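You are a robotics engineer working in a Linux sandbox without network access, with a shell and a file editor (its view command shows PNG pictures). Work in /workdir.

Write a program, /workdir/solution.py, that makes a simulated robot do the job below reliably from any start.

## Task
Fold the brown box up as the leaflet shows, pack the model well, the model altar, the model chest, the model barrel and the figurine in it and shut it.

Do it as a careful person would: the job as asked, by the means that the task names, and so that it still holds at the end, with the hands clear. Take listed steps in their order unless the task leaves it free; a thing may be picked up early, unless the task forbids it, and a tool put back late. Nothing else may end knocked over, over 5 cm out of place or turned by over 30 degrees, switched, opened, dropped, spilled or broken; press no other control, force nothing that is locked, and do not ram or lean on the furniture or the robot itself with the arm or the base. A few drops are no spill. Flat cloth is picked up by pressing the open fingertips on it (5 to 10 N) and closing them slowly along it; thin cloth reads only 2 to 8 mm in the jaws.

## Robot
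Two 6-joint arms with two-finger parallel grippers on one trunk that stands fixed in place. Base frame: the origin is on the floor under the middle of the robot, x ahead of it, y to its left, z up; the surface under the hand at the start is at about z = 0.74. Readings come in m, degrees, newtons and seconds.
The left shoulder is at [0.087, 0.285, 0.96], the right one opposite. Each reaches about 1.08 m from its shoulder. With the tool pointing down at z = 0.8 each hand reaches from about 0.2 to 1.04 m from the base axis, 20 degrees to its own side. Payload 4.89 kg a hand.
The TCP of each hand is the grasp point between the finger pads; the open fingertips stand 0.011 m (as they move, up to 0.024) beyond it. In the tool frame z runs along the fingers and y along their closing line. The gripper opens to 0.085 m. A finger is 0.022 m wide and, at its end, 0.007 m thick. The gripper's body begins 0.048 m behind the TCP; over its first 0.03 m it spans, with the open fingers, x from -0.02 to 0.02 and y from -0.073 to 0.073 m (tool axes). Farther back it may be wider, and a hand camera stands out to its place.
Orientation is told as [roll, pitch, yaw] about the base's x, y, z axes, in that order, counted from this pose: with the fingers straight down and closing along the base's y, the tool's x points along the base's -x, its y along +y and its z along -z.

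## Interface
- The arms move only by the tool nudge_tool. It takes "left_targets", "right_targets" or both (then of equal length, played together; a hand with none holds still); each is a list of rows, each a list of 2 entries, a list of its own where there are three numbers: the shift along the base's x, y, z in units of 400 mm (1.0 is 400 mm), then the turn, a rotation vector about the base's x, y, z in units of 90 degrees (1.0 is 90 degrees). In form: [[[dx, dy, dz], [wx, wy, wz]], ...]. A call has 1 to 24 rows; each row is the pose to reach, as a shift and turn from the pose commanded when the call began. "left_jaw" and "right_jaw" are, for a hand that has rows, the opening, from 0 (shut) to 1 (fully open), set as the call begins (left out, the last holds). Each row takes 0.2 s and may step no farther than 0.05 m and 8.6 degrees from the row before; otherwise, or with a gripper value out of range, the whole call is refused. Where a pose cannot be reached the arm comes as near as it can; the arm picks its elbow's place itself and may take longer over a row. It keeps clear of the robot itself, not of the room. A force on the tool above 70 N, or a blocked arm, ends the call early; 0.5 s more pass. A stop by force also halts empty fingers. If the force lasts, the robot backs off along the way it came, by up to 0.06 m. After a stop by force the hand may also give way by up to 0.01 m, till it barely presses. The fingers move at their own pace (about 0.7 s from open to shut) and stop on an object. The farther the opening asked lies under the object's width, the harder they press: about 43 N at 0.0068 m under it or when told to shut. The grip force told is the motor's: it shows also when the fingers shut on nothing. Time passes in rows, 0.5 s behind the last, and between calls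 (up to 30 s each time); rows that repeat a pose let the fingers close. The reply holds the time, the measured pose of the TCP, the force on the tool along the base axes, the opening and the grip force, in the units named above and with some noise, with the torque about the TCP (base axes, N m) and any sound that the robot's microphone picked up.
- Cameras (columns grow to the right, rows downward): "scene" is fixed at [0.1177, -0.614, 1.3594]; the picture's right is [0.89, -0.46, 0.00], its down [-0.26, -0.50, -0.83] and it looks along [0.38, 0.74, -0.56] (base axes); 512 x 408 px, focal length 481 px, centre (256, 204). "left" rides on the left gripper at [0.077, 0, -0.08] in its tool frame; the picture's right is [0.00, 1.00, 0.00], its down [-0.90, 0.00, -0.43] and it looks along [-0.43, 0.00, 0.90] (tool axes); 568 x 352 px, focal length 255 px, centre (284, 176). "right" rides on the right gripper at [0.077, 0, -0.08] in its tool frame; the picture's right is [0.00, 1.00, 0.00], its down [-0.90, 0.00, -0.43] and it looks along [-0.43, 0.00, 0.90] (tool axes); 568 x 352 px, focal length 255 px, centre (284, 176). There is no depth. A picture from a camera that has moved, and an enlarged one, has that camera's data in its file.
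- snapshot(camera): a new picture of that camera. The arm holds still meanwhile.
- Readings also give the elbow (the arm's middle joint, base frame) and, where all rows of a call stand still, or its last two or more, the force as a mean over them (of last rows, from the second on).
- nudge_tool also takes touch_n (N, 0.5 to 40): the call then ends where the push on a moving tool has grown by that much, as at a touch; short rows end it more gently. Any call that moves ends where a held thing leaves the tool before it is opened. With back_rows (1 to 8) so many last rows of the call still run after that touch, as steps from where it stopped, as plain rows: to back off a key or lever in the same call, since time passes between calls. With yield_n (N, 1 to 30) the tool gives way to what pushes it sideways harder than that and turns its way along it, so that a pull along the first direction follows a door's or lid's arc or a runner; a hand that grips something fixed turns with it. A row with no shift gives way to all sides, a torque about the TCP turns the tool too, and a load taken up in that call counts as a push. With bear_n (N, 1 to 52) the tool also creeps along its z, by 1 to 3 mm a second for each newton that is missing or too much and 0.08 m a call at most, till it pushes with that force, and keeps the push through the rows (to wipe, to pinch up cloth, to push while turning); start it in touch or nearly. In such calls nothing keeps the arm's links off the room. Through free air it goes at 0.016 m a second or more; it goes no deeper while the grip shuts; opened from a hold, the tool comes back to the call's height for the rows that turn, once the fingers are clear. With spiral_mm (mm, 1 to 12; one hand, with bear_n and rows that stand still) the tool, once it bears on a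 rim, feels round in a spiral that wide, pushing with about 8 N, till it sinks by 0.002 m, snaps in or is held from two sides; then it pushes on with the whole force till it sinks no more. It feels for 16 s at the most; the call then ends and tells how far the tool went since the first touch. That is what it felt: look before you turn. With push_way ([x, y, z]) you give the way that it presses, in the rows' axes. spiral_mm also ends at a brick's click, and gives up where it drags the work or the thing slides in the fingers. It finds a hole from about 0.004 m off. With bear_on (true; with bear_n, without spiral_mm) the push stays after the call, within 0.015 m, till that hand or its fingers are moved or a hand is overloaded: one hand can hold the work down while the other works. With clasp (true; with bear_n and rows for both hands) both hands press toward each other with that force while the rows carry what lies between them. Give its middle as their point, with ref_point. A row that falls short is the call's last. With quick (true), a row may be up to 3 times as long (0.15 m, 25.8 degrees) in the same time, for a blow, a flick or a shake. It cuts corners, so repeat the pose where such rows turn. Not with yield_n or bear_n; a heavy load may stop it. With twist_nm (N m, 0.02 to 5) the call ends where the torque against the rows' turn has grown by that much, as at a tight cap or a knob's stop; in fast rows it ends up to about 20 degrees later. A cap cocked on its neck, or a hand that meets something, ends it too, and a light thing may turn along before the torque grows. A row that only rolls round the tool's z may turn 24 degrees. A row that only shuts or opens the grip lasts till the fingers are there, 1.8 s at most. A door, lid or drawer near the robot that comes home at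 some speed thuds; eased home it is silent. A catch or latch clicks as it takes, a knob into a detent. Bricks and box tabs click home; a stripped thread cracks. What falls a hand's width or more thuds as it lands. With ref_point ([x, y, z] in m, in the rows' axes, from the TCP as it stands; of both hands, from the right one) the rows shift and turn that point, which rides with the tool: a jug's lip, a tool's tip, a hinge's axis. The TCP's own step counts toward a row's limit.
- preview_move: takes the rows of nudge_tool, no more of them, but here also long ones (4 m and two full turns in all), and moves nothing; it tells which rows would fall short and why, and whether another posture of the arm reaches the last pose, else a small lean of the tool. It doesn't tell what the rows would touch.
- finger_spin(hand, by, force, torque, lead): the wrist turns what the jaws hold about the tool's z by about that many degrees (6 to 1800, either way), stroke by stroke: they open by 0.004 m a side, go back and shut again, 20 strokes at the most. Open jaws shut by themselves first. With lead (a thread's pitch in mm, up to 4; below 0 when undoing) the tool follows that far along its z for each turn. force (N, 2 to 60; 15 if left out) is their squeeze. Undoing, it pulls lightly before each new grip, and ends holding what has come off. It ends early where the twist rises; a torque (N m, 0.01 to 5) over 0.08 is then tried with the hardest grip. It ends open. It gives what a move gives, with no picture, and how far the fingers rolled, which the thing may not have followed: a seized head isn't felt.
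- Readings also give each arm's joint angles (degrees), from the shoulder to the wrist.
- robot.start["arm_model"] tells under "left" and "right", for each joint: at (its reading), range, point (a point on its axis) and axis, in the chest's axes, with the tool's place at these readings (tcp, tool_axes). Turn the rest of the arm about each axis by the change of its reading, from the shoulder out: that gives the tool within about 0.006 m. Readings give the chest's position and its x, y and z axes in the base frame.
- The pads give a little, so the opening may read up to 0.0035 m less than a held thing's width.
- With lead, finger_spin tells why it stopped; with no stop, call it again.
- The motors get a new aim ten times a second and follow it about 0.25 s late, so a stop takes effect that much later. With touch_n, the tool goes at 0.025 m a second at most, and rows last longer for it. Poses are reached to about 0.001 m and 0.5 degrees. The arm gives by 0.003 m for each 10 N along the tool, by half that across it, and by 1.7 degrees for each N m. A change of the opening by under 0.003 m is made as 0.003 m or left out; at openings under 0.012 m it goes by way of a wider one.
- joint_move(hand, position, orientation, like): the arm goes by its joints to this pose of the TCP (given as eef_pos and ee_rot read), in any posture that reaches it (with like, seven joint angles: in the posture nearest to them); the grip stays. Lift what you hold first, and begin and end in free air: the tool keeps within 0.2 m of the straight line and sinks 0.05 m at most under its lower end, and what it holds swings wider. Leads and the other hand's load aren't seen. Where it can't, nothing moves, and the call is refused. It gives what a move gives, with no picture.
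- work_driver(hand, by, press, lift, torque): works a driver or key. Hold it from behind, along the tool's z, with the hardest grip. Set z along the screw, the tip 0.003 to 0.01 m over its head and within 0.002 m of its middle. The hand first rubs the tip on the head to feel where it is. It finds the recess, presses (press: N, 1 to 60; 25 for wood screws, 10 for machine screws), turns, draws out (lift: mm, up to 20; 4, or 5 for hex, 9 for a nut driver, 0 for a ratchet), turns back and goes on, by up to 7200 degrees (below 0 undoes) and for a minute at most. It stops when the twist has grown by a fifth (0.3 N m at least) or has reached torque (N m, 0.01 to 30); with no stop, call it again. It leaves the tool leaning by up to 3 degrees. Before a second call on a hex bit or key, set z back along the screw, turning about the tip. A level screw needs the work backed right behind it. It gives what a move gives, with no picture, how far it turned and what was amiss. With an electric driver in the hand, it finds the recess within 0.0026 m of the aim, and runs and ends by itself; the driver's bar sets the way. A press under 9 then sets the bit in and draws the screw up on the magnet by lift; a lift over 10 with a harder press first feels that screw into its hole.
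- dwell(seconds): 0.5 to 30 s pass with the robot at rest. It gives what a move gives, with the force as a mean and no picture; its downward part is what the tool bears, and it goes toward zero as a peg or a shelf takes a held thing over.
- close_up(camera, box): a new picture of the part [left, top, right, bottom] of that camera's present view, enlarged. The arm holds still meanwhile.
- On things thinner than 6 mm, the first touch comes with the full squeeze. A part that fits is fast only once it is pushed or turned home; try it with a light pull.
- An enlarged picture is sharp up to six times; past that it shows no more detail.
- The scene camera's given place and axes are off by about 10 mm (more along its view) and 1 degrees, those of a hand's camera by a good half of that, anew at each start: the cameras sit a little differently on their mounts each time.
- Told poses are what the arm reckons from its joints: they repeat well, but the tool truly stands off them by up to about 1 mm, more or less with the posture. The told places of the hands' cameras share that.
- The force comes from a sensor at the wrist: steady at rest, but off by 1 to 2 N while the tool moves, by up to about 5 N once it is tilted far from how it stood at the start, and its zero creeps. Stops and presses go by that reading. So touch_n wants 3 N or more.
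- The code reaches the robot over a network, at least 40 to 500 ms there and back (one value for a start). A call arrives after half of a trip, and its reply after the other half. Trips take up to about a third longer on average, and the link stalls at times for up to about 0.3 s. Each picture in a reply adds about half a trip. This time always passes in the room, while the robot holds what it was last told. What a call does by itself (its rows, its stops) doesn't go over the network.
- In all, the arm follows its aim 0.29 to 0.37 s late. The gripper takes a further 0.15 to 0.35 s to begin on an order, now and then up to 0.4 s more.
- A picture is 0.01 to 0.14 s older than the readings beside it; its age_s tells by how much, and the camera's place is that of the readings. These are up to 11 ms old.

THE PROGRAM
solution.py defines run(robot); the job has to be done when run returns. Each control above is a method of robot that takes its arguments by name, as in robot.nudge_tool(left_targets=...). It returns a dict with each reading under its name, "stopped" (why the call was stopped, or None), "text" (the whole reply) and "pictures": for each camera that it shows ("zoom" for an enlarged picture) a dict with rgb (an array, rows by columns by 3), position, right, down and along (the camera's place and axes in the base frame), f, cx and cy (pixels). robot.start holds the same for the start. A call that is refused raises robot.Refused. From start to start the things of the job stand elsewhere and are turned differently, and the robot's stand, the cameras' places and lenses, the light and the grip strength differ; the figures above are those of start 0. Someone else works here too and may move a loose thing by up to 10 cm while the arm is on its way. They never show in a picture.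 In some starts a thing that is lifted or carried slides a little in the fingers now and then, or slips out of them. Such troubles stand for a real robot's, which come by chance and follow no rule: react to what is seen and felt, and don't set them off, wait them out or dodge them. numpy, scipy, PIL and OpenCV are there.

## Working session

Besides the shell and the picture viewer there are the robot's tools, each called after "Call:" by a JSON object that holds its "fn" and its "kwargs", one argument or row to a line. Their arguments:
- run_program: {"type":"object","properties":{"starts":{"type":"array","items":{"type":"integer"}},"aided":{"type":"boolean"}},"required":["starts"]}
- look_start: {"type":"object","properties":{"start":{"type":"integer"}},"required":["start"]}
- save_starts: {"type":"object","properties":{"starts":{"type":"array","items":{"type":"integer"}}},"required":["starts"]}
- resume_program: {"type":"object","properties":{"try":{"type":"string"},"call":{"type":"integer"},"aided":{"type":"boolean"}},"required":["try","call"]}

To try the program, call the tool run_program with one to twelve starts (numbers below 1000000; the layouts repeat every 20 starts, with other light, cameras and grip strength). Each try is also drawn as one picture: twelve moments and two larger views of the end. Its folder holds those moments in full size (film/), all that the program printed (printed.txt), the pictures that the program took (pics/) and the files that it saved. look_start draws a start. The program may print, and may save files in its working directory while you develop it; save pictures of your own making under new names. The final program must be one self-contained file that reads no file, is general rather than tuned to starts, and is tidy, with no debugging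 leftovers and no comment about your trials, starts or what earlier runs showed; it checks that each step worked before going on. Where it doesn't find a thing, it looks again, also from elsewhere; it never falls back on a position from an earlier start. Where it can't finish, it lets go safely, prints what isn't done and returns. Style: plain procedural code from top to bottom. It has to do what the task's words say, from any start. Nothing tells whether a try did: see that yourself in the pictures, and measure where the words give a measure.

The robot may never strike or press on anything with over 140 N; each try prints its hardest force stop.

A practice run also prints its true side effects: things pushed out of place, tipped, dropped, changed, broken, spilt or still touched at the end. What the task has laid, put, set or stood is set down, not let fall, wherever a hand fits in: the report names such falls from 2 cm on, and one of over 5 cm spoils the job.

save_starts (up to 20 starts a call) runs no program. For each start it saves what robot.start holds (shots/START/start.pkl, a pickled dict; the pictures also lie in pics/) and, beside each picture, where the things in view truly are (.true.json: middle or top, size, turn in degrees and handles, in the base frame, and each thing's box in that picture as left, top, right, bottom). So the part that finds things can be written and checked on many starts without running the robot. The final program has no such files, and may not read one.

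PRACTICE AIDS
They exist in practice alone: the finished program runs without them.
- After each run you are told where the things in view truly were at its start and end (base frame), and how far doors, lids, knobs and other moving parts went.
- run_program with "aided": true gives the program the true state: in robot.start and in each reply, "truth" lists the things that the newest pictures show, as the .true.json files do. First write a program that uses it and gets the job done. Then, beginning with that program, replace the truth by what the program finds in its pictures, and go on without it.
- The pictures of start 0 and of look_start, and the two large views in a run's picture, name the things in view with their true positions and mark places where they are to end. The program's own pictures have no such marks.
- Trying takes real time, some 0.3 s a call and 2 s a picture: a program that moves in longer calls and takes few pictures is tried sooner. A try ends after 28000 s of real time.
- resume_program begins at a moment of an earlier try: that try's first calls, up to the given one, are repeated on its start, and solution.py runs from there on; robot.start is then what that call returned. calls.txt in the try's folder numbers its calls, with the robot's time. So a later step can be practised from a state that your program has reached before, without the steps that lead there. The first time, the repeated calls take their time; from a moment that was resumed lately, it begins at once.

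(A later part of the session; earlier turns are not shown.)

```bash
    """A pose over the box from which this hand's camera sees all of it."""
    corners = np.concatenate(folded(OUTLINES))
    x, y = np.clip((corners.min(0) + corners.max(0))[:2] / 2, (400, -150), (650, 150))
    side = SIDE_OF[hand]
    place, axes = upright((x, y + 130 * side), 210, -90 * side)
    return place, turn((-side, 0, 0), 15) @ axes


def stand_off(hand):
    go(hand, [upright((480, 370 * SIDE_OF[hand]), 270)])


EOF
cat > b_vision.py <<'EOF'
# ---------------------------------------------------------------- pictures

def take_picture(hand):
    picture = S['robot'].snapshot(camera=hand)['pictures'][hand]
    left, _, right = np.linalg.svd(np.column_stack([picture['right'], picture['down'], picture['along']]))
    return {'hand': hand, 'rgb': np.asarray(picture['rgb'], np.float32), 'place': np.array(picture['position']) * 1000,
            'axes': left @ right, 'f': picture['f'], 'middle': np.array([picture['cx'], picture['cy']]) - 0.5}


def camera(picture, mounts=None):
    """Place and axes of the camera, corrected for the way it sits on its mount."""
    mount = (mounts or S['mounts'])[picture['hand']]
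    return picture['place'] + picture['axes'] @ mount[:3], picture['axes'] @ turn(mount[3:6])


def project(picture, points, mounts=None):
    place, axes = camera(picture, mounts)
    rays = (points - place) @ axes
    return rays[..., :2] / np.maximum(rays[..., 2:], 1) * picture['f'] + picture['middle']


def overhead(picture, image, height=0.0, grid=GRID):
    """The image laid out on a level grid at this height over the table."""
    pixels = project(picture, np.dstack([grid, np.full(grid.shape[:2], TABLE + height)]))
    return cv2.remap(np.float32(image), np.float32(np.clip(pixels, -9, 9999)), None, cv2.INTER_LINEAR)


def sample(image, pixels):
    return map_coordinates(np.float32(image), [pixels[..., 1], pixels[..., 0]], order=1)


def cell_of(places):
    """Column and row in the map."""
    return ((places[..., :2] - CORNER) / CELL)[..., ::-1]


def disc(radius, cell=CELL):
    size = 2 * int(round(radius / cell)) + 1
    return cv2.getStructuringElement(cv2.MORPH_ELLIPSE, (size, size))


def coloured(rgb, what):
    """The pixels that have the colour of the mat, of the card or of one of the models."""
    r, g, b = np.moveaxis(cv2.GaussianBlur(rgb, (0, 0), 0.6), -1, 0)
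    if what == 'mat':
        return (g - r > 0.15 * g + 2) & (b < 1.08 * g + 3)
    if what == 'card':
        return (r - g > 0.05 * r) & (g - b > 0.1 * g) & (g > 0.7 * r) & (b > 0.42 * r) & (r > 45)
    if what == 'figurine':
        return (b > 1.3 * g + 5) & (r > g)
    if what == 'model well':
        return (b > 1.15 * r + 12) & (b > 1.08 * g + 6) & (g > r)
    if what == 'model chest':
        return (r > 1.6 * g + 5) & (g < 1.35 * b) & (r > 1.4 * b)
    if what == 'model barrel':
        return (r > 1.25 * g) & (g > 1.35 * b) & (b < 0.42 * r) & (r > 45)
    return (np.ptp([r, g, b], axis=0) < 0.16 * g) & (g > 110)


def silhouette(shape, to_pixels, pose=None, angles=None):
    mask = np.zeros(shape[:2], np.uint8)
    for corners in folded(OUTLINES, pose, angles):
        cv2.fillPoly(mask, [np.int32(np.round(16 * np.clip(to_pixels(corners), -9999, 9999)))], 1, shift=4)
    return mask


def shadow(picture, pose=None, angles=None):
    """The part of the map that the box hides from this camera."""
    eye = camera(picture)[0]
    return silhouette(GRID.shape, lambda points: cell_of(
        eye + (points - eye) * (eye[2] - TABLE) / np.maximum(eye[2] - points[:, 2:], 20)), pose, angles)


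# ---------------------------------------------------------------- finding the box

def scan_angle(pictures, scores, name):
    """Set a panel to the angle at which the box covers the most card and the least mat."""
    expected = S['angles'][name]

    def merit(angle):
        angles = {**S['angles'], name: angle}
        cover = sum(score[shadow(picture, angles=angles) > 0].sum() for picture, score in zip(pictures, scores))
        return cover - 2 * abs(angle - expected)

    S['angles'][name] = max([expected, *range(0, 121, 2)], key=merit)


def search_pose(pictures, scores, span):
    """Move the box to where its silhouette fits clearly better, trying turns of up to span."""
    spectra = [np.fft.rfft2(score) for score in scores]
    size = np.array(GRID.shape[:2])
    found = []
    for twist in np.arange(-span, span + 1, 2.0):
        pose = S['pose'] + (0, 0, twist)
        masks = [shadow(picture, pose) for picture in pictures]
        match = np.fft.irfft2(sum(spectrum * np.conj(np.fft.rfft2(2.0 * mask - cv2.dilate(mask, disc(10))))
                                  for spectrum, mask in zip(spectra, masks)))
        shift = (np.array(np.unravel_index(match.argmax(), match.shape)) + size // 2) % size - size // 2
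        found.append((match.max(), pose + (*(shift * CELL), 0)))
        if twist == 0:
            found.append((1.03 * match[0, 0], pose))
    x, y, yaw = max(found, key=lambda entry: entry[0])[1]
    S['pose'] = np.array([x, y, wrap(yaw)])


def find_edges(picture, window):
    """Look for the step from card to mat across each edge of the box's silhouette.

    Returns which marks and faces were found, their pixels and the edges' outward normals.
    """
    mask = silhouette(picture['rgb'].shape, lambda points: project(picture, points))
    lower, upper, ahead = np.moveaxis(project(picture, np.concatenate(folded(MARKS))), 1, 0)
    normal = unit((ahead - lower)[:, ::-1] * (1, -1) + 1e-9)
    middle = (lower + upper) / 2
    outward = sample(mask, middle - 3 * normal) - sample(mask, middle + 3 * normal)
    normal *= np.sign(outward)[:, None]
    face = (((upper - lower) * normal).sum(1) > 0).astype(int)
    edge = np.where(face[:, None], upper, lower)
    offsets = np.arange(-window - 3, window + 3.1, 0.5)
    redness = cv2.GaussianBlur(picture['rgb'][..., 0] - picture['rgb'][..., 1], (0, 0), 0.7)
    profile = sample(redness, edge[:, None] + normal[:, None] * offsets[:, None])
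    first = (np.minimum(profile[:, :-12] - 5, -profile[:, 12:] - 12) + profile[:, 5:-7] - profile[:, 7:-5]).argmax(1)
    steps = np.take_along_axis(profile, first[:, None] + np.arange(13), 1)
    inside, outside = steps[:, :1], steps[:, -1:]
    offset = offsets[first] + (np.clip((steps - outside) / np.maximum(inside - outside, 1), 0, 1).sum(1) - 0.5) / 2
    keep = np.flatnonzero((abs(outward) > 0.9) & (inside[:, 0] > 5) & (outside[:, 0] < -13))
    return keep, face[keep], (edge + normal * offset[:, None])[keep], normal[keep]


def fit_edges(pictures, windows, calibrate=False):
    """Fit the box's pose and creases, and the cameras' mounts if asked, to the edges in the pictures.

    Returns for each picture how many marks agree with the fit.
    """
    names = list(S['angles'])
    start = np.concatenate([S['pose'], [S['angles'][name] for name in names]]
                           + [S['mounts'][hand] for hand in HANDS if calibrate])
    trust = np.concatenate([(0.02, 0.02, 0.02), np.full(len(names), 0.3)]
                           + [(0.1, 0.1, 0.1, 0.5, 0.5, 0.5, 3) for _ in HANDS if calibrate])

    def unpack(values):
        mounts = dict(zip(HANDS, values[-14:].reshape(2, 7))) if calibrate else S['mounts']
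        return values[:3], dict(zip(names, values[3:])), mounts

    def misfits(values):
        pose, angles, mounts = unpack(values)
        marks = np.concatenate(folded(MARKS, pose, angles))
        return [((project(picture, marks[keep, face], mounts) - pixels) * normal).sum(1) + mounts[picture['hand']][6]
                for picture, (keep, face, pixels, normal) in zip(pictures, edges)]

    values = start
    for window in windows:
        edges = [find_edges(picture, window) for picture in pictures]
        values = least_squares(lambda v: np.concatenate(misfits(v) + [(v - start) * trust]), values,
                               loss='cauchy', f_scale=window / 6, max_nfev=25).x
        S['pose'], S['angles'], S['mounts'] = unpack(values)
    return [int((abs(misfit) < 1).sum()) for misfit in misfits(values)]


def locate(pictures, expected=None, span=30, windows=(5, 3, 3)):
    """Find the box in the pictures, with the true angles of the panels named in expected."""
    S['angles'].update(expected or {})
    scores = [overhead(picture, 1.3 * coloured(picture['rgb'], 'card') - 0.7 * coloured(picture['rgb'], 'mat') - 0.3)
              for picture in pictures]
    for name in expected or ():
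        scan_angle(pictures, scores, name)
    search_pose(pictures, scores, span)
    for name in expected or ():
        scan_angle(pictures, scores, name)
    return sum(fit_edges(pictures, windows)) >= 50


def survey_pictures(offset=0):
    """Pictures of the whole mat from both hands."""
    pictures = []
    for x in (390, 545, 700):
        move({hand: [upright((x, (170 + offset) * SIDE_OF[hand]), 305)] for hand in HANDS},
             dict.fromkeys(HANDS, FULL_OPENING))
        pictures += [take_picture(hand) for hand in HANDS]
    return pictures


def inspect(expected=None):
    """Look at the box with both hands, and from farther off if that doesn't show it."""
    move({hand: [lookout(hand)] for hand in HANDS}, dict.fromkeys(HANDS, 0))
    if not locate([take_picture(hand) for hand in HANDS], expected):
        if not locate(survey_pictures(), expected, span=90):
            raise Unfinished('the box is not to be seen')


def find_blank():
    """Find the flat blank, calibrate the hands' cameras on its outline and map the free mat."""
    for attempt in range(TRIES):
        S['pose'] = np.array([550.0, 0.0, 0.0])
        S['mounts'] = {hand: np.array([0, 0, 0, 0, 0, 0, 0.45]) for hand in HANDS}
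        overview = survey_pictures(30 * attempt)
        if not locate(overview, span=180, windows=(12,)):
            continue
        x, y = np.clip(to_base((0, 50, 0))[:2], (420, -100), (620, 100))
        close = []
        for hand, other in (HANDS, HANDS[::-1]):
            side = SIDE_OF[hand]
            stand_off(other)
            for pose in (upright((x, y), 210, 90 * side), upright((x, y + 20 * side), 150), lookout(hand)):
                go(hand, [pose])
                close.append(take_picture(hand))
        agreeing = fit_edges(overview + close, (14, 8, 4, 3), calibrate=True)
        if min(agreeing[len(overview):]) >= 40 and min(agreeing[:2]) >= 40:
            map_mat(overview + close)
            return
    raise Unfinished('the blank is not to be seen')


def map_mat(pictures):
    """Note the mat's near and left edge, the tall things on it and how much room each place has."""
    mat = np.any([overhead(picture, coloured(picture['rgb'], 'mat')) > 0.5 for picture in pictures], 0)
    mat = cv2.morphologyEx(np.uint8(mat), cv2.MORPH_OPEN, disc(4))
    rows, columns = np.flatnonzero(mat.sum(1) * CELL > 150), np.flatnonzero(mat.sum(0) * CELL > 150)
    S['near'], left = GRID[rows[0], 0, 0], GRID[0, columns[-1], 1]
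    x, y = np.moveaxis(GRID, -1, 0)
    covered = np.uint8((mat == 0) & (shadow(pictures[0]) == 0) & (x > S['near'] + 10) & (y < left - 10))
    tall = cv2.dilate(cv2.morphologyEx(covered, cv2.MORPH_OPEN, disc(22)), disc(6)) & covered
    S['room'] = cv2.distanceTransform(np.uint8((tall == 0) & (y < left)), cv2.DIST_L2, 5) * CELL
    rim = GRID[tall > cv2.erode(tall, disc(2))][::2]
    S['tall'] = np.column_stack([rim, np.full(len(rim), TABLE + 76)])


# ---------------------------------------------------------------- finding the models

def spot_models(pictures):
    """Find each model by its colour on the mat or in the box. Returns those that were not seen."""
    mat, views = np.zeros(GRID.shape[:2], bool), 0.0
    tints = dict.fromkeys(MODELS, 0.0)
    for picture in pictures:
        above_fingers = np.indices(picture['rgb'].shape[:2])[0] < picture['middle'][1] + 40
        mat |= overhead(picture, coloured(picture['rgb'], 'mat'), 12) > 0.5
        views = views + overhead(picture, above_fingers, 15)
        for name in MODELS:
            tints[name] = tints[name] + overhead(picture, coloured(picture['rgb'], name) & above_fingers, 15)
    possible = ~mat & (S['room'] > 4) & (GRID[..., 0] > S['near'])
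    missing = []
    for name in ('model chest', 'figurine', 'model well', 'model barrel', 'model altar'):
        share = cv2.GaussianBlur(np.float32(possible * tints[name] / np.maximum(views, 1)), (0, 0), 8 / CELL)
        away = np.linalg.norm(GRID - (S['models'][name][:2] if name in S['models'] else to_base((0, 50, 0))[:2]), axis=2)
        best = np.unravel_index((share / (1 + (away / 330) ** 6)).argmax(), share.shape)
        if share[best] < 0.05:
            missing.append(name)
            continue
        if name not in S['models'] or away[best] > 8:
            S['models'][name] = np.array([*GRID[best], np.nan, *MODELS[name][:2]])
        possible &= np.linalg.norm(GRID - GRID[best], axis=2) > MODELS[name][1] / 2 + 7
    return missing


def survey():
    """Bring the places of the box and the models up to date, looking again for any that is missing."""
    for attempt in range(TRIES):
        pictures = survey_pictures((0, 90, -50, 160)[attempt])
        locate(pictures)
        missing = spot_models(pictures)
        if not missing:
            return
    raise Unfinished(f'not to be seen: {", ".join(missing)}')


def measure_model(picture, name, height):
    """Place, heading, width and length of a model near its known place, or None if it isn't there."""
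    cell = 0.5
    grid = S['models'][name][:2] + cell * (np.stack(np.indices((201, 201)), -1) - 100)
    rgb = picture['rgb']
    solid = overhead(picture, ~coloured(rgb, 'mat') & ~coloured(rgb, 'card'), height, grid) > 0.5
    tint = overhead(picture, coloured(rgb, name), height, grid) > 0.5
    solid = cv2.morphologyEx(np.uint8(solid), cv2.MORPH_CLOSE, disc(1, cell))
    contours = cv2.findContours(solid, cv2.RETR_EXTERNAL, cv2.CHAIN_APPROX_NONE)[0]
    solid = cv2.morphologyEx(cv2.drawContours(solid, contours, -1, 1, -1), cv2.MORPH_OPEN, disc(4, cell))
    count, labels = cv2.connectedComponents(solid)
    found = []
    for label in range(1, count):
        (x, y), sizes, angle = cv2.minAreaRect(np.float32(grid[labels == label]))
        area = tint[labels == label].sum() * cell ** 2
        if area > 25 and 14 < min(sizes) and max(sizes) < MODELS[name][1] + 18:
            found.append((area, np.array([x, y, angle + 90 * (sizes[1] > sizes[0]), *sorted(sizes)])))
    return max(found, key=lambda entry: entry[0])[1] if found else None


def look_down_on(hand, name):
    """Measure a model from straight above. Returns False if it isn't where it was."""
    for _ in range(3):
        place = S['models'][name][:2]
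        go(hand, [upright(place + (77, 0), CRUISE - 20, opening=FULL_OPENING)], FULL_OPENING)
        model = measure_model(take_picture(hand), name, MODELS[name][2])
        if model is None:
            return False
        S['models'][name] = model
        if np.linalg.norm(model[:2] - place) < 12:
            return True
    return False


EOF
cat > c_models.py <<'EOF'
# ---------------------------------------------------------------- handling the models

def obstacles(but):
    """Points on the box, on the other models and on the tall things around."""
    points = [np.concatenate(folded(MARKS))[:, 1], S['tall']]
    angles = np.arange(0, 360, 10)
    for name, (x, y, heading, width, length) in S['models'].items():
        if name != but:
            ring = np.column_stack([cos(angles), sin(angles)])
            if np.isnan(heading) or length < 1.2 * width:
                ring = ring * length / 2
            else:
                ring = ring / abs(ring).max(1)[:, None] * (length / 2, width / 2) @ turn(UP, heading)[:2, :2].T
            points.append(np.column_stack([ring + (x, y), np.full(len(ring), TABLE + CARD + MODELS[name][2])]))
    return np.concatenate(points)


def clearance(points, place, height, heading, opening, load=0.0):
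    """The least gap between the points and the upright gripper, with a load so long in its fingers."""
    x, y, z = ((points - (*place, TABLE + height)) @ turn(UP, heading)).T
    half_x = np.maximum(np.interp(z, (38, 40, 95, 100), (11, 19.5, 19.5, 37.5)), load / 2)
    half_y = opening / 2 + np.interp(z, (0, 37, 45, 51, 70, 90), (7.5, 15, 28, 32, 46, 62))
    fingers = np.max([abs(x) - half_x, abs(y) - half_y, -z], 0)
    hand_camera = np.max([abs(x + 60) - 42, abs(y) - 28, 80 - z], 0)
    return min(fingers.min(), hand_camera.min())


def hand_for(name):
    return 'left' if S['models'][name][1] > S['pose'][1] else 'right'


def grip_height(name):
    return 4.0 if name == 'figurine' else 8.0


def pick_up(hand, name, wanted):
    """Grip a model across its narrow side, with a heading near the wanted one. Returns that heading."""
    x, y, along, width, length = S['models'][name]
    height, points = grip_height(name), obstacles(name)
    headings = np.arange(-90, 91, 10.0) if length < 1.2 * width else wrap(along + np.array([0, 180]))
    heading, opening = max(
        ((heading, width + spare) for heading in headings for spare in (22, 16, 10) if abs(heading) <= 110),
        key=lambda grip: 100 * min(clearance(points, (x, y), height, *grip), 7) + 15 * grip[1] - 0.1 * abs(grip[0] - wanted))
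    go(hand, [upright((x, y), CRUISE - 20, heading, width)], opening)
    if feel_way(hand, upright((x, y), 60, heading, width)):
        raise Mishap(f'something is in the way over the {name}')
    check = measure_model(take_picture(hand), name, MODELS[name][2] / 2)
    if check is None or np.linalg.norm(check[:2] - (x, y)) > 7:
        raise Mishap(f'the {name} is no longer under the fingers')
    sync(hand)
    if feel_way(hand, upright((x, y), height, heading, width)) > 3:
        raise Mishap(f'the fingers met something at the {name}')
    set_jaw(hand, 0)
    if gap(hand) < 5:
        raise Mishap(f'the fingers shut on nothing at the {name}')
    S['carrying'] = hand
    return heading


def carry(hand, name, places, first, last):
    """Carry the held model along the places, as low as is safe, turning from one heading to the other."""
    width, length = S['models'][name][3:]
    way = np.concatenate([[0], np.cumsum(np.linalg.norm(np.diff(places, axis=0), axis=1) + 0.01)])
    marks = np.linspace(0, way[-1], 16)
    track = np.column_stack([np.interp(marks, way, np.array(places)[:, axis]) for axis in (0, 1)])
    headings = np.linspace(first, last, len(track))
    points = obstacles(name)
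    height = next((height for height in range(10, 200, 4) if all(
        clearance(points, place, height, heading, width, length) > 12 for place, heading in zip(track, headings))), 200)
    poses = [upright(place, height + grip_height(name), heading, width) for place, heading in zip(track, headings)]
    if feel_way(hand, poses[0]):
        raise Mishap(f'the {name} caught on something')
    go(hand, poses + poses[-1:], step=25)
    if gap(hand) < 5:
        raise Mishap(f'the {name} has left the fingers')


def set_down(hand, name, place, heading, floor):
    """Lower the held model till it stands, and let it go."""
    width = S['models'][name][3]
    standing = floor + grip_height(name)
    sync(hand)
    if feel_way(hand, upright(place, standing + 14, heading, width)):
        raise Mishap(f'the {name} met something on its way down')
    feel_way(hand, upright(place, standing - 1, heading, width), step=1.5)
    set_jaw(hand, max(gap(hand) + 10, width + 7))
    S['carrying'] = None
    S['models'][name][:3] = (*place, heading)
    go(hand, [upright(place, 60, heading, width)], step=15)
    rise(hand, CRUISE)


def zone_distance(zones, places):
    """How far places on the table are from the nearest zone: a box pose and a rectangle in its frame."""
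    distances = []
    for pose, (low_x, high_x, low_y, high_y) in zones:
        local = to_box(places, pose)
        distances.append(np.linalg.norm(local - np.clip(local, (low_x, low_y), (high_x, high_y)), axis=-1))
    return np.min(distances, 0)


def parking_place(hand, name, zones):
    """The nearest place for a model that is off the zones and leaves room for the fingers."""
    places = GRID[::3, ::3].reshape(-1, 2)
    lack = np.maximum(MODELS[name][1] / 2 + 22 - zone_distance(zones, places), 0) * 4
    lack += np.maximum(45 - S['room'][::3, ::3].ravel(), 0) * 2 + np.maximum(S['near'] + 35 - places[:, 0], 0) * 4
    lack += np.maximum(places[:, 0] - 780, 0) + np.maximum(-places[:, 1] * SIDE_OF[hand], 0)
    for other, model in S['models'].items():
        if other != name:
            lack += np.maximum(62 - np.linalg.norm(places - model[:2], axis=1), 0) * 2
    return places[(10 * lack + np.linalg.norm(places - S['models'][name][:2], axis=1)).argmin()]


def clear_zones(needed, later=()):
    """Set the models that stand in the needed zones aside, out of the later ones too."""
    for _ in range(3 * TRIES):
        names = [name for name, model in S['models'].items()
                 if zone_distance(needed, model[:2]) < MODELS[name][1] / 2 + 5]
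        if not names:
            return
        name, hand = names[0], hand_for(names[0])
        try:
            stand_off(HANDS[hand == 'left'])
            if not look_down_on(hand, name):
                raise Mishap(f'the {name} is not where it was')
            place = parking_place(hand, name, [*needed, *later])
            heading = pick_up(hand, name, 0)
            carry(hand, name, [S['models'][name][:2], place], heading, heading)
            set_down(hand, name, place, heading, 0)
            if not look_down_on(hand, name):
                raise Mishap(f'the {name} is not where it was put')
        except Mishap as mishap:
            recover(mishap)
            survey()
    raise Unfinished('the models could not be set aside')


def is_packed(name):
    """Whether a model lies in the box, clear of where the lid's wings and flap come down."""
    x, y, heading, width, length = S['models'][name]
    across, along = to_box((x, y))
    twist = heading - S['pose'][2]
    half_x = np.hypot(length * cos(twist), width * sin(twist)) / 2
    half_y = np.hypot(length * sin(twist), width * cos(twist)) / 2
    return abs(across) + half_x < 67 and -46 < along - half_y and along + half_y < 58


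def packing_place(name, heading):
    """The model's own place in the box, or the nearest one at which it and the fingers have room."""
    width, length = S['models'][name][3:]
    points = obstacles(name)
    points = points[(abs(to_box(points)) < 150).all(1)]
    spots = [(x, y) for x in np.arange(-44, 45, 2) for y in np.arange(-40 + length / 2, 45.1 - length / 2, 1.5)]
    spot = max(spots, key=lambda spot: 20 * min(clearance(
        points, to_base((*spot, 0))[:2], CARD + grip_height(name), heading, width + 7, length), 2.5)
        - np.linalg.norm(np.subtract(spot, MODELS[name][3])))
    return to_base((*spot, 0))[:2]


def pack_model(name):
    hand = hand_for(name)
    heading = wrist_heading(hand, S['pose'][2] + 90)
    first = pick_up(hand, name, heading)
    start, end = S['models'][name][:2], packing_place(name, heading)
    x, y = to_box(start)
    round_the_lid = [to_base((np.sign(x) * max(abs(x), 140), 0, 0))[:2]] if y > 60 else []
    carry(hand, name, [start, *round_the_lid, end], first, heading)
    set_down(hand, name, end, heading, CARD)


def pack_models():
    """Put each model into the box and see that it is there."""
    survey()
    for name in MODELS:
        for _ in range(2 * TRIES):
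            hand = hand_for(name)
            try:
                stand_off(HANDS[hand == 'left'])
                if not look_down_on(hand, name):
                    raise Mishap(f'the {name} is not where it was')
                if is_packed(name):
                    break
                pack_model(name)
            except Mishap as mishap:
                recover(mishap)
                survey()
        else:
            raise Unfinished(f'the {name} could not be packed')


EOF
cat > d_fold.py <<'EOF'
# ---------------------------------------------------------------- placing the box

# Rectangles in the box frame (low X, high X, low Y, high Y) that the box and the fingers need.
BLANK_ZONES = [(-125, 125, -119, 113)]
BODY_ZONES = [(-88, 88, -166, 114), (-114, 114, 114, 222), (-68, 68, 222, 263)]
FRONT_ZONES = [(-45, 45, -190, -160)]
LID_ZONES = [(-143, 143, 166, 194), (-35, 35, 260, 286)]


def plan_pose(start, yaw, room, on_mat, farthest, zones=()):
    """The best pose with this yaw: near the start, in easy reach and with few models in its zones.

    room lists points of the box with the room that they need, on_mat those that the mat must bear.
    """
    places = GRID[::2, ::2].reshape(-1, 2)
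    x, y = places.T
    cost = 0.03 * np.linalg.norm(places - start[:2], axis=1) + 0.2 * np.maximum(abs(y) - 70, 0)
    cost += 0.5 * np.maximum(x - farthest, 0) + 0.2 * np.maximum(470 - x, 0)
    for *point, radius in room:
        cost += np.maximum(radius - sample(S['room'], cell_of(places + to_base((*point, 0), (0, 0, yaw))[:2])), 0)
    for point in on_mat:
        cost += 2 * np.maximum(S['near'] - x - to_base((*point, 0), (0, 0, yaw))[0], 0)
    for name, model in S['models'].items():
        if zones:
            distance = zone_distance([((0, 0, yaw), zone) for zone in zones], model[:2] - places)
            cost += 3 * (distance < MODELS[name][1] / 2 + 9)
    return np.array([*places[cost.argmin()], yaw])


def pair(x, y, *more):
    return [(-x, y, *more), (x, y, *more)]


def plan_work():
    """Poses of the box for the ears and the front, for the wings and the flap, and for packing."""
    yaw = 90.0 * np.sign(S['pose'][2])
    body = [(0, 0, 150), *pair(60, 255, 15), *pair(100, 180, 30), *pair(80, 90, 60)]
    front = plan_pose(S['pose'], yaw, [*body, *pair(20, -174, 50), *pair(80, -90, 60)],
                      [(0, -192), (0, 150)], 580, BODY_ZONES + FRONT_ZONES)
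    lid = plan_pose(front, yaw, [*body, *pair(129, 180, 35), *pair(20, 274, 28)],
                    [(0, -80), (0, 292)], 540 if yaw < 0 else 740, BODY_ZONES + LID_ZONES)
    packing = plan_pose(lid, yaw, body, [(0, -80), (0, 130)], 580, BODY_ZONES)
    return front, lid, packing


def poses_between(start, end):
    return [start + np.append((end - start)[:2], wrap(end[2] - start[2])) * share for share in np.linspace(0, 1, 9)]


def zones_on_the_way(start, end, zones):
    """What the box sweeps over between two poses, and the zones that it needs at the second."""
    return [(pose, zone) for pose in poses_between(start, end) for zone in BODY_ZONES] + [(end, zone) for zone in zones]


def slide(goal, side):
    """Pinch a side wall and slide the box over the mat."""
    hand = hand_at(side)
    stand_off(HANDS[hand == 'left'])
    wall = 76.2 + 30 * cos(S['angles'][f'{SIDE_NAME[side]} side'])
    to_robot = (0, np.sign(S['pose'][2]), 0)

    def grip():
        return tool((side * wall, -15, 29), camera=to_robot)

    go(hand, [shifted(grip(), UP * CRUISE)], 24)
    approach(hand, grip(), 24)
    set_jaw(hand, 0)
    if not 1 < gap(hand) < 5:
        raise Mishap('the side wall is not between the fingers')
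    path = []
    for S['pose'] in poses_between(S['pose'], goal):
        path.append(shifted(grip(), UP * 0.7))
    go(hand, path, step=10, swing=5)
    set_jaw(hand, 22)
    rise(hand, CRUISE)


def bring(goal, side=None):
    """Have the box at this pose."""
    for _ in range(TRIES):
        if np.linalg.norm((S['pose'] - goal)[:2]) < 7 and abs(wrap(S['pose'][2] - goal[2])) < 3:
            return
        try:
            slide(goal, side or nearer_side())
        except Mishap as mishap:
            recover(mishap)
        inspect()
    raise Unfinished('the box could not be slid into place')


# ---------------------------------------------------------------- folding

def hold(side, x, y, lean=20, back=0):
    """Press the box down with the hand on this side, leaning away, and look at it with the other."""
    hand, other = hand_at(side), hand_at(-side)
    along = (-side * sin(lean), -sin(back) / cos(back), -cos(lean))
    facing = (0, np.sign(back), 0) if back else (side, 0, 0)
    axes = tool((0, 0, 0), along, facing)[1]
    height = CARD + 11 * abs(axes[2, 0]) + 7 * abs(axes[2, 1])
    go(other, [lookout(other)])
    go(hand, [tool((x, y, HOVER), along, facing), tool((x, y, 55), along, facing)], 0)
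    if feel_way(hand, tool((x, y, height + 3), along, facing)) > 2:
        raise Mishap('something is in the way of the holding hand')
    S['holding'] = hand
    go(hand, [S['aim'][hand]] * 6, bear_n=25, bear_on=True, push_way=[0, 0, -1])
    before = S['pose']
    if not locate([take_picture(other)]) or np.linalg.norm((S['pose'] - before)[:2]) > 10:
        raise Mishap('the box is not where it was')


def release():
    hand, S['holding'] = S['holding'], None
    if hand:
        go(hand, [shifted(S['aim'][hand], UP * 25)] * 2)
        sync(hand)
        rise(hand, HOVER)


def beside(hinge, outward, facing):
    """Poses of the shut fingers outside a panel, by their distance from its hinge and their height."""
    hinge, outward = np.array([*hinge, 0.0]), np.array([*outward, 0.0])
    half = 11 if abs(outward @ facing) > 0.5 else 7
    return lambda distance, height: tool(hinge + outward * (distance + half) + UP * height, camera=facing)


def pry_up(hand, at, outward, length):
    """Raise a flat panel by friction: press its edge towards its hinge and follow its arc."""
    for squeeze in (3.5, 5.0, 6.5):
        approach(hand, at(length + 5, 5), 0)
        radius = length - squeeze
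        go(hand, [at(length + 5, -2.5)] * 2 + [at(radius, -3.5)] * 2, step=4)
        go(hand, [at(radius * cos(a), radius * sin(a) - 1.5) for a in (3, 7, 12, 18, 24, 30, 36, 42, 48, 54, 60)])
        lifted = force(hand)[:2] @ outward > 2.5
        go(hand, [at(length / 2 + 12, radius * sin(60)), at(length + 5, length / 2 + 3)], step=15)
        if lifted:
            return
    raise Mishap('the edge slips off the fingertips')


def bend_panel(hand, name, hinge, outward, length, bend, facing):
    """Bend a flat panel up and beyond, hold it there and let it spring back."""
    at = beside(hinge, outward, facing)
    if S['angles'].get(name, 0) < 18:
        pry_up(hand, at, outward, length)
        go(hand, [at(length + 5, 2.5)], step=15)
    else:
        approach(hand, at(length + 5, 2.5), 0)
    radius, slack = length - 11, length * sin(26) - 2.5

    def over(angle):
        return at(radius * cos(angle) + CARD / 2 * sin(angle), radius * sin(angle) + CARD / 2 * (1 - cos(angle)))

    go(hand, [at(length * cos(26) - 1, 2.5)] * 2
       + [at(length * cos(a) - 1, min(length * sin(a) - slack, radius)) for a in range(34, 91, 8)]
       + [over(a) for a in np.linspace(98, bend, 8)], step=8)
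    wait(CREASE_TIME)
    go(hand, [over(a) for a in np.linspace(bend, 90, 4)] + [at(length / 2 + 3, radius + 3), at(length / 2 + 3, HOVER)])


def recover(mishap):
    """Let go of whatever is held and draw both hands back."""
    print('Trying again:', mishap)
    carrier, S['carrying'] = S['carrying'], None
    for hand in HANDS:
        if hand == S['holding']:
            continue
        try:
            place, axes = S['aim'][hand]
            if hand == carrier and gap(hand) > 5:
                feel_way(hand, (np.array([*place[:2], TABLE + 28]), axes))
            if 1 < gap(hand) < 45:
                set_jaw(hand, gap(hand) + 10)
            if place[2] < TABLE + CRUISE:
                go(hand, [shifted(S['aim'][hand], -axes[:, 2] * 60)], step=15)
                sync(hand)
                rise(hand, CRUISE)
        except Mishap as trouble:
            print('While drawing back:', trouble)
    release()


def attempt(action, *arguments):
    """Do an action and draw back. Returns whether it went as planned."""
    try:
        action(*arguments)
        release()
        return True
    except Mishap as mishap:
        recover(mishap)
        return False


def fold_panel(name, side, holding, hinge, outward, length, bend, least):
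    """Fold a panel with the hand on this side till it stays at the least angle or more."""
    def action():
        hold(-side, *holding)
        bend_panel(hand_at(side), name, hinge, outward, length, bend, np.array([side, 0, 0]))

    for _ in range(TRIES):
        done = attempt(action)
        inspect({name: CREASE_SET * bend if done else S['angles'].get(name, 0)})
        if S['angles'][name] >= least:
            return
        if done and S['angles'][name] > least - 15:
            bend += 5
        if S['angles'][name] < 4:
            del S['angles'][name]
    raise Unfinished(f'the {name} does not stay up')


def fold_sides(later):
    for side in (-1, 1):
        def finger_zone(y):
            return [(S['pose'], (*sorted((side * 125, side * 153)), y - 13, y + 13))]

        places = np.array([model[:2] for model in S['models'].values()])
        y = max((0, -15, 15, -30, 30, -42, 42), key=lambda y: min(zone_distance(finger_zone(y), places).min(), 30))
        clear_zones(finger_zone(y), later)
        fold_panel(f'{SIDE_NAME[side]} side', side, (-side * 25, 0.7 * y), (side * 76.2, y), (side, 0), 48.5, 139, 74)


def swing_ear(side, end):
    """Pinch an ear and swing it round its crease, far in and back to square."""
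    hand, name = hand_at(side), f'{SIDE_NAME[side]} {"back" if end > 0 else "front"} ear'
    hold(-side, -side * 25, 0)
    slope = (S['angles'][f'{SIDE_NAME[side]} side'] + 86) / 2
    upward, inward = np.array([side * cos(slope), 0, sin(slope)]), np.array([-side * sin(slope), 0, cos(slope)])
    hinge = np.array([side * 76.2, end * 57.8, CARD / 2])

    def grip(angle):
        way = np.array([0, end, 0]) * cos(angle) + inward * sin(angle)
        return tool(hinge + upward * 28 + way * (40 if end > 0 else 43), -upward, -way)

    start = S['angles'].get(name, 0)
    approach(hand, grip(start), 30)
    set_jaw(hand, 0)
    for angles in ([start], np.linspace(start, 148, 21)):
        go(hand, [grip(angle) for angle in angles])
        if not 1 < gap(hand) < 5:
            raise Mishap(f'the {name} is not between the fingers')
    wait(CREASE_TIME)
    go(hand, [grip(angle) for angle in np.linspace(148, 88, 9)])
    set_jaw(hand, 17)
    S['angles'][name] = 87
    go(hand, [shifted(grip(88), -grip(88)[1][:, 2] * 80)])


def fold_ears():
    for side in (1, -1):
        for end in (-1, 1):
            name = f'{SIDE_NAME[side]} {"back" if end > 0 else "front"} ear'
            for _ in range(TRIES):
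                if attempt(swing_ear, side, end):
                    break
                inspect({name: S['angles'].get(name, 0)})
            else:
                raise Unfinished(f'the {name} could not be folded in')
    inspect()


def on_inner_wall(front, top, inner, distance):
    """Y and Z of a point on the outside of the inner wall, for these angles of the three creases."""
    whole = front + top + inner
    return (-60.6 - 48.9 * cos(front) - 5.3 * cos(front + top) - distance * cos(whole) - 0.8 * sin(whole),
            0.8 + 48.9 * sin(front) + 5.3 * sin(front + top) + distance * sin(whole) - 0.8 * cos(whole))


def hold_for_front(side):
    if not S['holding']:
        hold(-side, -side * 22, 15, 10, 20)
    return hand_at(side)


def raise_front(side):
    """Pry the inner wall up, get under it and push the front wall upright by it."""
    hand = hold_for_front(side)
    at = beside((side * 10, 0), (0, -1), np.array([side, 0, 0]))

    def push(y, z):
        return at(-y, z)

    if S['angles'].get('inner wall', 0) + S['angles'].get('wall top', 0) < 18:
        pry_up(hand, lambda distance, height: at(112 + distance, height), (0, -1), 49.5)
        go(hand, [push(-168, 2.5)], step=15)
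    else:
        approach(hand, push(-168, 2.5), 0)
    rising = ((0, 2, 21), (0, 2, 21), (0, 4, 28), (2, 7, 33), (10, 9, 35), (20, 10, 35), (30, 10, 35), (40, 10, 35),
              (50, 10, 35))
    go(hand, [push(*np.add(on_inner_wall(*angles, 46.2), (1, -17))) for angles in rising]
       + [push(*on_inner_wall(front, 10, 38, 29)) for front in (60, 70, 80, 86)], step=8)
    go(hand, [push(-75, 78), push(-135, 70), push(-135, HOVER + 20)], step=20)


def crease_wall_top(side):
    """Push the inner wall over the top of the front wall, till the narrow strip between them is creased."""
    hand = hold_for_front(side)

    def push(y, z):
        return tool((side * 30, y - 7, z), camera=(side, 0, 0))

    go(hand, [push(-135, HOVER + 20), push(-135, 70), push(-120, 54)], 0, step=20)
    go(hand, [push(*on_inner_wall(front, 8, 30, 13)) for front in (45, 55, 65, 75, 85, 90)], step=8)
    go(hand, [push(*on_inner_wall(90, top, inner, 13)) for top, inner in ((20, 32), (35, 35), (50, 40))], step=4)
    for height in (48, 43, 39, 35, 31):
        go(hand, [push(-31, height)], step=4)
        if force(hand)[2] > 32:
            break
    wait(CREASE_TIME)
    go(hand, [push(-31, 55), push(-50, 75), push(-110, 90), push(-125, HOVER + 20)], step=20)


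def roll_inner_wall(side):
    """Straddle both walls with the open fingers, stand them up and pinch them together."""
    hand = hold_for_front(side)

    def straddle(y, z, tilt, opening=32):
        return tool((side * 30, y + opening / 2 * cos(tilt), z + opening / 2 * sin(tilt)),
                    (0, sin(tilt), -cos(tilt)), (side, 0, 0), opening)

    go(hand, [straddle(-135, HOVER + 10, 35), straddle(-125, 62, 35)], 32, step=20)
    go(hand, [straddle(*place) for place in ((-111, 52, 35), (-86, 44, 35), (-71, 38, 35), (-62, 32, 35),
                                             (-62, 27, 20), (-62, 22, 8))], step=5, swing=3)
    for opening, jaw in ((20, 20), (12, 12), (7, 0)):
        go(hand, [straddle(-62, 18, 0, opening)] * 3, jaw, step=20)
    pinched = gap(hand)
    set_jaw(hand, 25)
    rise(hand, 70)
    if not 4 < pinched < 16:
        raise Mishap('the two walls are not between the fingers')


def seat_tabs(side):
    """Press on the inner edge of the rolled wall till its tabs click into the slots."""
    hand = hold_for_front(side)
    for y in (-52, -50.5, -53.5):
        if S['clicks']:
            break
        go(hand, [tool((side * 30, y, 70), camera=(side, 0, 0))] * 4, 0)
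        sync(hand)
        for height in (54, 50, 48, 46, 44):
            go(hand, [tool((side * 30, y, height), camera=(side, 0, 0))] * 2, step=3)
            if force(hand)[2] > 15:
                break
        rise(hand, 70)
    rise(hand, HOVER)


def fold_front():
    side = nearer_side()
    S['clicks'] = 0

    def roll():
        if S['angles']['wall top'] + S['angles']['inner wall'] < 140:
            crease_wall_top(side)
        roll_inner_wall(side)
        seat_tabs(side)

    for _ in range(2 * TRIES):
        if S['angles'].get('front wall', 0) < 30:
            attempt(raise_front, side)
            inspect({'front wall': 48, 'wall top': 6, 'inner wall': 22})
        else:
            attempt(roll)
            inspect({'front wall': 90, 'wall top': 87, 'inner wall': 92})
            if S['clicks'] and S['angles']['front wall'] > 82:
                return
    raise Unfinished('the front wall is not locked')


def fold_wings_and_flap():
    for side in (1, -1):
        fold_panel(f'{SIDE_NAME[side]} lid wing', side, (-side * 25, 165), (side * 72.2, 180), (side, 0), 41, 152, 86)
    side = nearer_side()
    fold_panel('lid flap', side, (-side * 22, 140, 10, -20), (side * 20, 221.6), (0, 1), 40.4, 100, 52)


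def on_lid(wall, lid, along, off):
    """Y and Z of a point so far along the lid and so far off its inner face."""
    return np.array([60.6 + 48.4 * cos(wall) + along * cos(wall + lid) - off * sin(wall + lid),
                     CARD / 2 + 48.4 * sin(wall) + along * sin(wall + lid) + off * cos(wall + lid)])


def swing_back_wall(side):
    """Pinch a wing and swing the lid up by it, which creases the back wall."""
    hand = hand_at(side)
    hold(-side, -side * 25, -12)

    def grip(angle):
        tilt = angle - 32
        return tool((side * 72.2, *on_lid(angle, 0, 58, 20)), (0, sin(tilt), -cos(tilt)), (0, -cos(tilt), -sin(tilt)))

    start = S['angles'].get('back wall', 0)
    approach(hand, grip(start), 25, 90)
    set_jaw(hand, 0)
    if not 1 < gap(hand) < 5:
        raise Mishap('the wing is not between the fingers')
    go(hand, [grip(angle) for angle in np.linspace(start, 88, 14)])
    wait(CREASE_TIME)
    go(hand, [grip(angle) for angle in (85, 78, 70, 62, 54)])
    set_jaw(hand, 25)
    go(hand, [shifted(grip(54), -grip(54)[1][:, 2] * 70)])
    rise(hand, CRUISE)


def raise_back_wall():
    for _ in range(TRIES):
        done = attempt(swing_back_wall, nearer_side())
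        inspect({'back wall': 42 if done else S['angles'].get('back wall', 0)})
        if S['angles']['back wall'] > 33:
            return
    raise Unfinished('the back wall does not stay up')


# ---------------------------------------------------------------- shutting

def tuck_lid():
    """The left hand folds the lid over and backs the back wall; the right one guides the flap in."""
    opening, facing = 80, (-1, 0, 0)

    def guide(y, z):
        return tool((0, y, z), (0, sin(45), -cos(45)), facing)

    def at_rim(distance):
        return guide(-62.8 - distance, 49.5 + distance)

    def push(point, tilt, outer):
        middle = np.add(point, np.array([cos(tilt), -sin(tilt)]) * (opening / 2 + 7 * outer))
        return tool((0, *middle), (0, -sin(tilt), -cos(tilt)), facing, opening)

    def span(lid):
        """One fingertip on the lid at this angle, the other behind the back wall."""
        tilts = np.arange(0, 45, 0.05)
        y, z = 62.3 - opening * cos(tilts), 40 + opening * sin(tilts)
        best = abs((y - 60.6) * cos(lid) + (z - 49.6) * sin(lid) - CARD / 2).argmin()
        return push((y[best], z[best]), tilts[best], False)

    def check(limit):
        if np.linalg.norm(force('left')) > limit:
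            raise Mishap('the lid jams')

    behind = push((245, 195), 32, True)
    move({'right': [at_rim(60)], 'left': [behind]}, {'right': 0, 'left': opening})
    for hand in HANDS:
        sync(hand)
    if feel_way('right', at_rim(0)) > 3:
        raise Mishap('something is in the way at the front rim')
    go('left', [push((186, 100), 32, True)]
       + [push(on_lid(wall, 2, 92, -CARD / 2), 32, True) for wall in (45, 53, 61, 69, 77, 85)], step=25)
    check(5)
    for stage in (((4, 90), (10, 88), (16, 85), (24, 82), (32, 80)), ((40, 78), (48, 76), (56, 75))):
        go('left', [push(on_lid(89.5, lid, along, -CARD / 2), 32, 90 - lid > 32) for lid, along in stage], step=8)
        check(7)
    go('left', [span(62)] * 2, step=4)
    go('right', [at_rim(20), guide(-92, 78), guide(-82, 78)], step=8)
    go('left', [span(65)] * 2, step=4)
    go('right', [guide(y, z) for y, z in ((-77, 73), (-69, 68), (-63, 65), (-58, 63), (-53, 63), (-49, 63))], step=3)
    move({'left': [span(lid) for lid in (68, 71, 74)],
          'right': [guide(y, z) for y, z in ((-50, 61), (-51.5, 59), (-53, 58))]}, step=2, swing=1.5)
    go('right', [guide(-80, 70)], step=6)
    for lid in (78, 83, 87, 90, 92):
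        go('left', [span(lid)], step=3, swing=2)
        if np.linalg.norm(force('left')) > 14:
            break
    wait(CREASE_TIME)
    go('left', [span(80)], swing=2)
    go('left', [shifted(span(80), turn(UP, S['pose'][2]) @ (0, 4, 60))], step=10)
    for hand in HANDS:
        rise(hand, CRUISE)


def shut_lid():
    for _ in range(TRIES):
        bring(plan_pose(S['pose'], 0.0, [(0, 0, 135), (0, -100, 50)], pair(115, 0), 560), -1)
        done = attempt(tuck_lid)
        wait(CREASE_TIME)
        inspect({'back wall': 88, 'lid': 94, 'lid flap': 86} if done else {'back wall': 48, 'lid': 30, 'lid flap': 62})
        if S['angles']['back wall'] > 82 and S['angles']['back wall'] + S['angles']['lid'] > 175:
            return
    raise Unfinished('the lid does not stay shut')


# ---------------------------------------------------------------- the job

def prepare(goal, zones):
    """Clear the way and slide the box to the pose for the next steps."""
    survey()
    clear_zones(zones_on_the_way(S['pose'], goal, zones))
    bring(goal)


def run(robot):
    S.clear()
    S.update(robot=robot, reply=robot.start, angles={}, models={}, holding=None, carrying=None, clicks=0)
    S['aim'] = {hand: measured(hand) for hand in HANDS}
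    to_do = ['fold the box', 'pack the models', 'shut the box']
    try:
        find_blank()
        survey()
        front, lid, packing = plan_work()
        sweep = (zones_on_the_way(S['pose'], front, FRONT_ZONES) + zones_on_the_way(front, lid, LID_ZONES)
                 + zones_on_the_way(lid, packing, []))
        kept_free = sweep + [(S['pose'], (-153, 153, -119, 113))]
        clear_zones(sweep, kept_free)
        inspect()
        fold_sides(kept_free)
        prepare(front, FRONT_ZONES)
        fold_ears()
        fold_front()
        prepare(lid, LID_ZONES)
        fold_wings_and_flap()
        bring(packing)
        raise_back_wall()
        to_do.pop(0)
        pack_models()
        to_do.pop(0)
        inspect()
        shut_lid()
        print('The box is folded, packed and shut.')
    except (Unfinished, Mishap, robot.Refused) as trouble:
        recover(trouble)
        print(f'Stopped, as {trouble}. Not done: {", ".join(to_do)}.')
EOF
cat > dbg.py <<'EOF'


# ======================= DEV ONLY
import sys as _sys, time as _time, pickle as _pickle, traceback as _tb
np.set_printoptions(precision=1, suppress=True, linewidth=220)
_L = []
_T = {'seen': {}, 'truth': {}, 'n': 0, 'pic': 0}
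def _log(*a): _L.append(' '.join(str(x) for x in a))
def _ab(n): return ''.join(w[0] for w in n.split())
class _Robot:
    def __init__(s, r): s.r = r; s.start = r.start; s.Refused = r.Refused
    def __getattr__(s, k):
        def f(**a):
            x = getattr(s.r, k)(**a); _T['n'] += 1
            if 'truth' in x: _T['truth'] = {t['name'].replace('brown box ', ''): t for t in x['truth']}
            if k in ('nudge_tool', 'dwell'):
                fr = _sys._getframe(1); names = []
                while fr and len(names) < 2:
                    if fr.f_code.co_name not in ('move', 'go', 'wait', '<lambda>', 'action', 'attempt', 'w'): names.append(fr.f_code.co_name)
                    fr = fr.f_back
                line = f"  {_T['n']} t{x['time']:.0f} {'<'.join(names)}"
                for h in HANDS:
                    if (h + '_targets' in a or k == 'dwell') and 'pose' in S:
                        Q = Rotation.from_euler('xyz', x[h + '_ee_rot'], degrees=True).as_matrix() @ TOOL_DOWN
                        p = np.array(x[h + '_eef_pos']) * 1000 + Q[:, 2] * finger_reach(x[h + '_opening'] * 1000)
                        line += ' %s(%.1f %.1f %.1f)' % (h[0], *to_box(p), p[2] - TABLE) + ' F(%.0f %.0f %.0f)' % tuple(np.array(x[h + '_force']) @ turn(UP, S['pose'][2])) + ' o%.1f' % (x[h + '_opening'] * 1000)
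                for n, t in sorted(_T['truth'].items()):
                    if 'now' in t and abs(t['now'] - _T['seen'].get(n, 0)) > 2.5: _T['seen'][n] = t['now']; line += ' %s:%.0f' % (_ab(n), t['now'])
                ex = [l[:150] for l in x['text'].split('\n') if l and not l.startswith(('time', 'left_', 'right_', 'chest', 'left joints', 'right joints')) and 'stops so far' not in l]
                ex = ['TOUCH' if 'as much as was asked' in e else e for e in ex]
                _log(line + (' >>' + '|'.join(ex) if ex else ''))
            return x
        return f
def _state():
    s = 'pose %s' % S['pose'] + ' ' + ' '.join('%s:%.0f' % (_ab(n), a) + ('/%.0f' % _T['truth'][n]['now'] if n in _T['truth'] else '') for n, a in S['angles'].items())
    b = _T['truth'].get('brown box')
    return s + (' true %s %s' % (np.array(b['centre'][:2]) * 1000, b['yaw']) if b else '')
def _wrap(name, after):
    g = globals()[name]
    def w(*a, **k):
        r = g(*a, **k); after(a, r); return r
    globals()[name] = w
def _models():
    o = ''
    for n, m in S['models'].items():
        o += ' %s%s' % (n.split()[-1], m[:2]) + ('e%s' % (m[:2] - np.array(_T['truth'][n]['centre'][:2]) * 1000) if n in _T['truth'] else '')
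    return o
_wrap('locate', lambda a, r: _log('LOCATE', _T['n'], len(a[0]), r, _T.get('agree'), _state()))
_wrap('fit_edges', lambda a, r: _T.update(agree=r))
_wrap('find_blank', lambda a, r: _log('CALIB', _T['agree'], _state(), {h: m.round(2).tolist() for h, m in S['mounts'].items()}, 'near', S['near']))
_wrap('spot_models', lambda a, r: _log('MODELS', r, _models()))
_wrap('measure_model', lambda a, r: _log('MEASURE', _T['n'], a[1], r, [(np.array(t['centre']) * 1000, t['yaw'], t['tilt']) for n, t in _T['truth'].items() if n == a[1]]))
_wrap('plan_work', lambda a, r: _log('PLAN', r))
_wrap('parking_place', lambda a, r: _log('PARK', a[1], r))
_rec = recover
def recover(m): _log('MISHAP', _T['n'], m); _rec(m)
_run = run
def run(robot):
    t = _time.time()
    try: _run(_Robot(robot))
    except Exception: _log(_tb.format_exc()); print(_tb.format_exc()[-600:])
    _log('END', _state(), _models(), 'real %.0f' % (_time.time() - t))
    open('log.txt', 'w').write('\n'.join(_L) + '\n')
    _pickle.dump({k: v for k, v in S.items() if k not in ('robot', 'reply')}, open('state.pkl', 'wb'))
EOF
cat > ../build.sh <<'EOF'
#!/bin/bash
# build.sh [final]
cd /workdir/src; cat a_base.py b_vision.py c_models.py d_fold.py > ../main.py
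if [ "$1" = final ]; then cp ../main.py ../solution.py; else cat ../main.py dbg.py > ../solution.py; fi
python3 -m py_compile ../solution.py && wc -l ../main.py
EOF
chmod +x ../build.sh; ../build.sh
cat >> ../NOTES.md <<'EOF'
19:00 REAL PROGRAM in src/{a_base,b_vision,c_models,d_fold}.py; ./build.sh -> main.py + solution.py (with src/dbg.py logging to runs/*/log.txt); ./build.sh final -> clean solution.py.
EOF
cat > ../dev/off.py <<'EOF'
import sys,json,glob,cv2,numpy as np,time,pickle
sys.path.insert(0,'/workdir'); from main import *
np.set_printoptions(precision=1,suppress=True,linewidth=200)
def loadpic(f):
    p=json.load(open(f[:-4]+'.json')); u,_,v=np.linalg.svd(np.column_stack([p['right'],p['down'],p['along']]))
    return {'hand':f.split('_')[-1][:-4],'rgb':cv2.imread(f)[...,::-1].astype('f4'),'place':np.array(p['position'])*1000,'axes':u@v,'f':p['f'],'middle':np.array([p['cx'],p['cy']])-.5,'file':f}
def fresh():
    S.update(angles={},models={},pose=np.array([550.,0,0]),mounts={h:np.array([0,0,0,0,0,0,.45]) for h in HANDS})
def runpics(run): return [loadpic(f) for f in sorted(glob.glob(f'/workdir/runs/{run}/pics/*t.png')) if '/000_' not in f]
EOF
cd .. && cat > /tmp/t.py <<'EOF'
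sys_path=__import__('sys').path.insert(0,'/workdir/dev')
from off import *
from lay import things
out=[]
for run,s in (('034_start4',4),('034_start0',0)):
    P=runpics(run); fresh(); t=time.time()
    print(locate(P[:4],span=180,windows=(12,)),S['pose'],time.time()-t)
    print(fit_edges(P[:10],(14,8,4,3),True),S['pose'],S['mounts'],time.time()-t)
    map_mat(P[:10]); print(S['near'],spot_models(P[:4]),time.time()-t)
    T={t['name']:t for t in things(s)}
    for n,p in zip(('model well','model chest','model altar','model barrel','figurine'),P[10:]):
        print(n,S['models'][n],measure_model(p,n,MODELS[n][2]/2),np.array(T[n]['centre'])*1000,T[n]['yaw'])
    print(plan_work(),time.time()-t)
    out.append(np.clip(S['room']*2+30*(S['room']>0),0,255)[::-1,::-1])
cv2.imwrite('/tmp/m.png',np.hstack(out).astype('u1'))
EOF
python3 /tmp/t.py
```

```text
1332 ../main.py
True [531.3 -50.3 -95.7] 2.244579792022705
[286, 291, 234, 233, 337, 271, 307, 331, 276, 337] [536.1 -49.2 -96. ] {'left': array([-4. ,  0.9, -1.9, -0.4,  0.2, -0.3,  0.5]), 'right': array([ 5.3,  3.8,  2.8,  0.1, -0.2,  0.4,  0.4])} 2.7296900749206543
394.0 ['model barrel'] 3.295067071914673
model well [ 466. -222.   nan   35.   35.] [ 466.2 -220.8    0.    36.5   36.5] [ 466. -220.  749.] 74.0
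model chest [ 696. -252.   nan   22.   32.] [ 697.6 -250.3   53.6   25.    35.9] [ 698. -250.  751.] -126.0
model altar [704. 112.  nan  23.  38.] [702.  111.6   9.5  26.1  41.2] [702. 112. 750.] -170.0Traceback (most recent call last):
  File "/tmp/t.py", line 12, in <module>
    print(n,S['models'][n],measure_model(p,n,MODELS[n][2]/2),np.array(T[n]['centre'])*1000,T[n]['yaw'])
            ~~~~~~~~~~~^^^
KeyError: 'model barrel'
```

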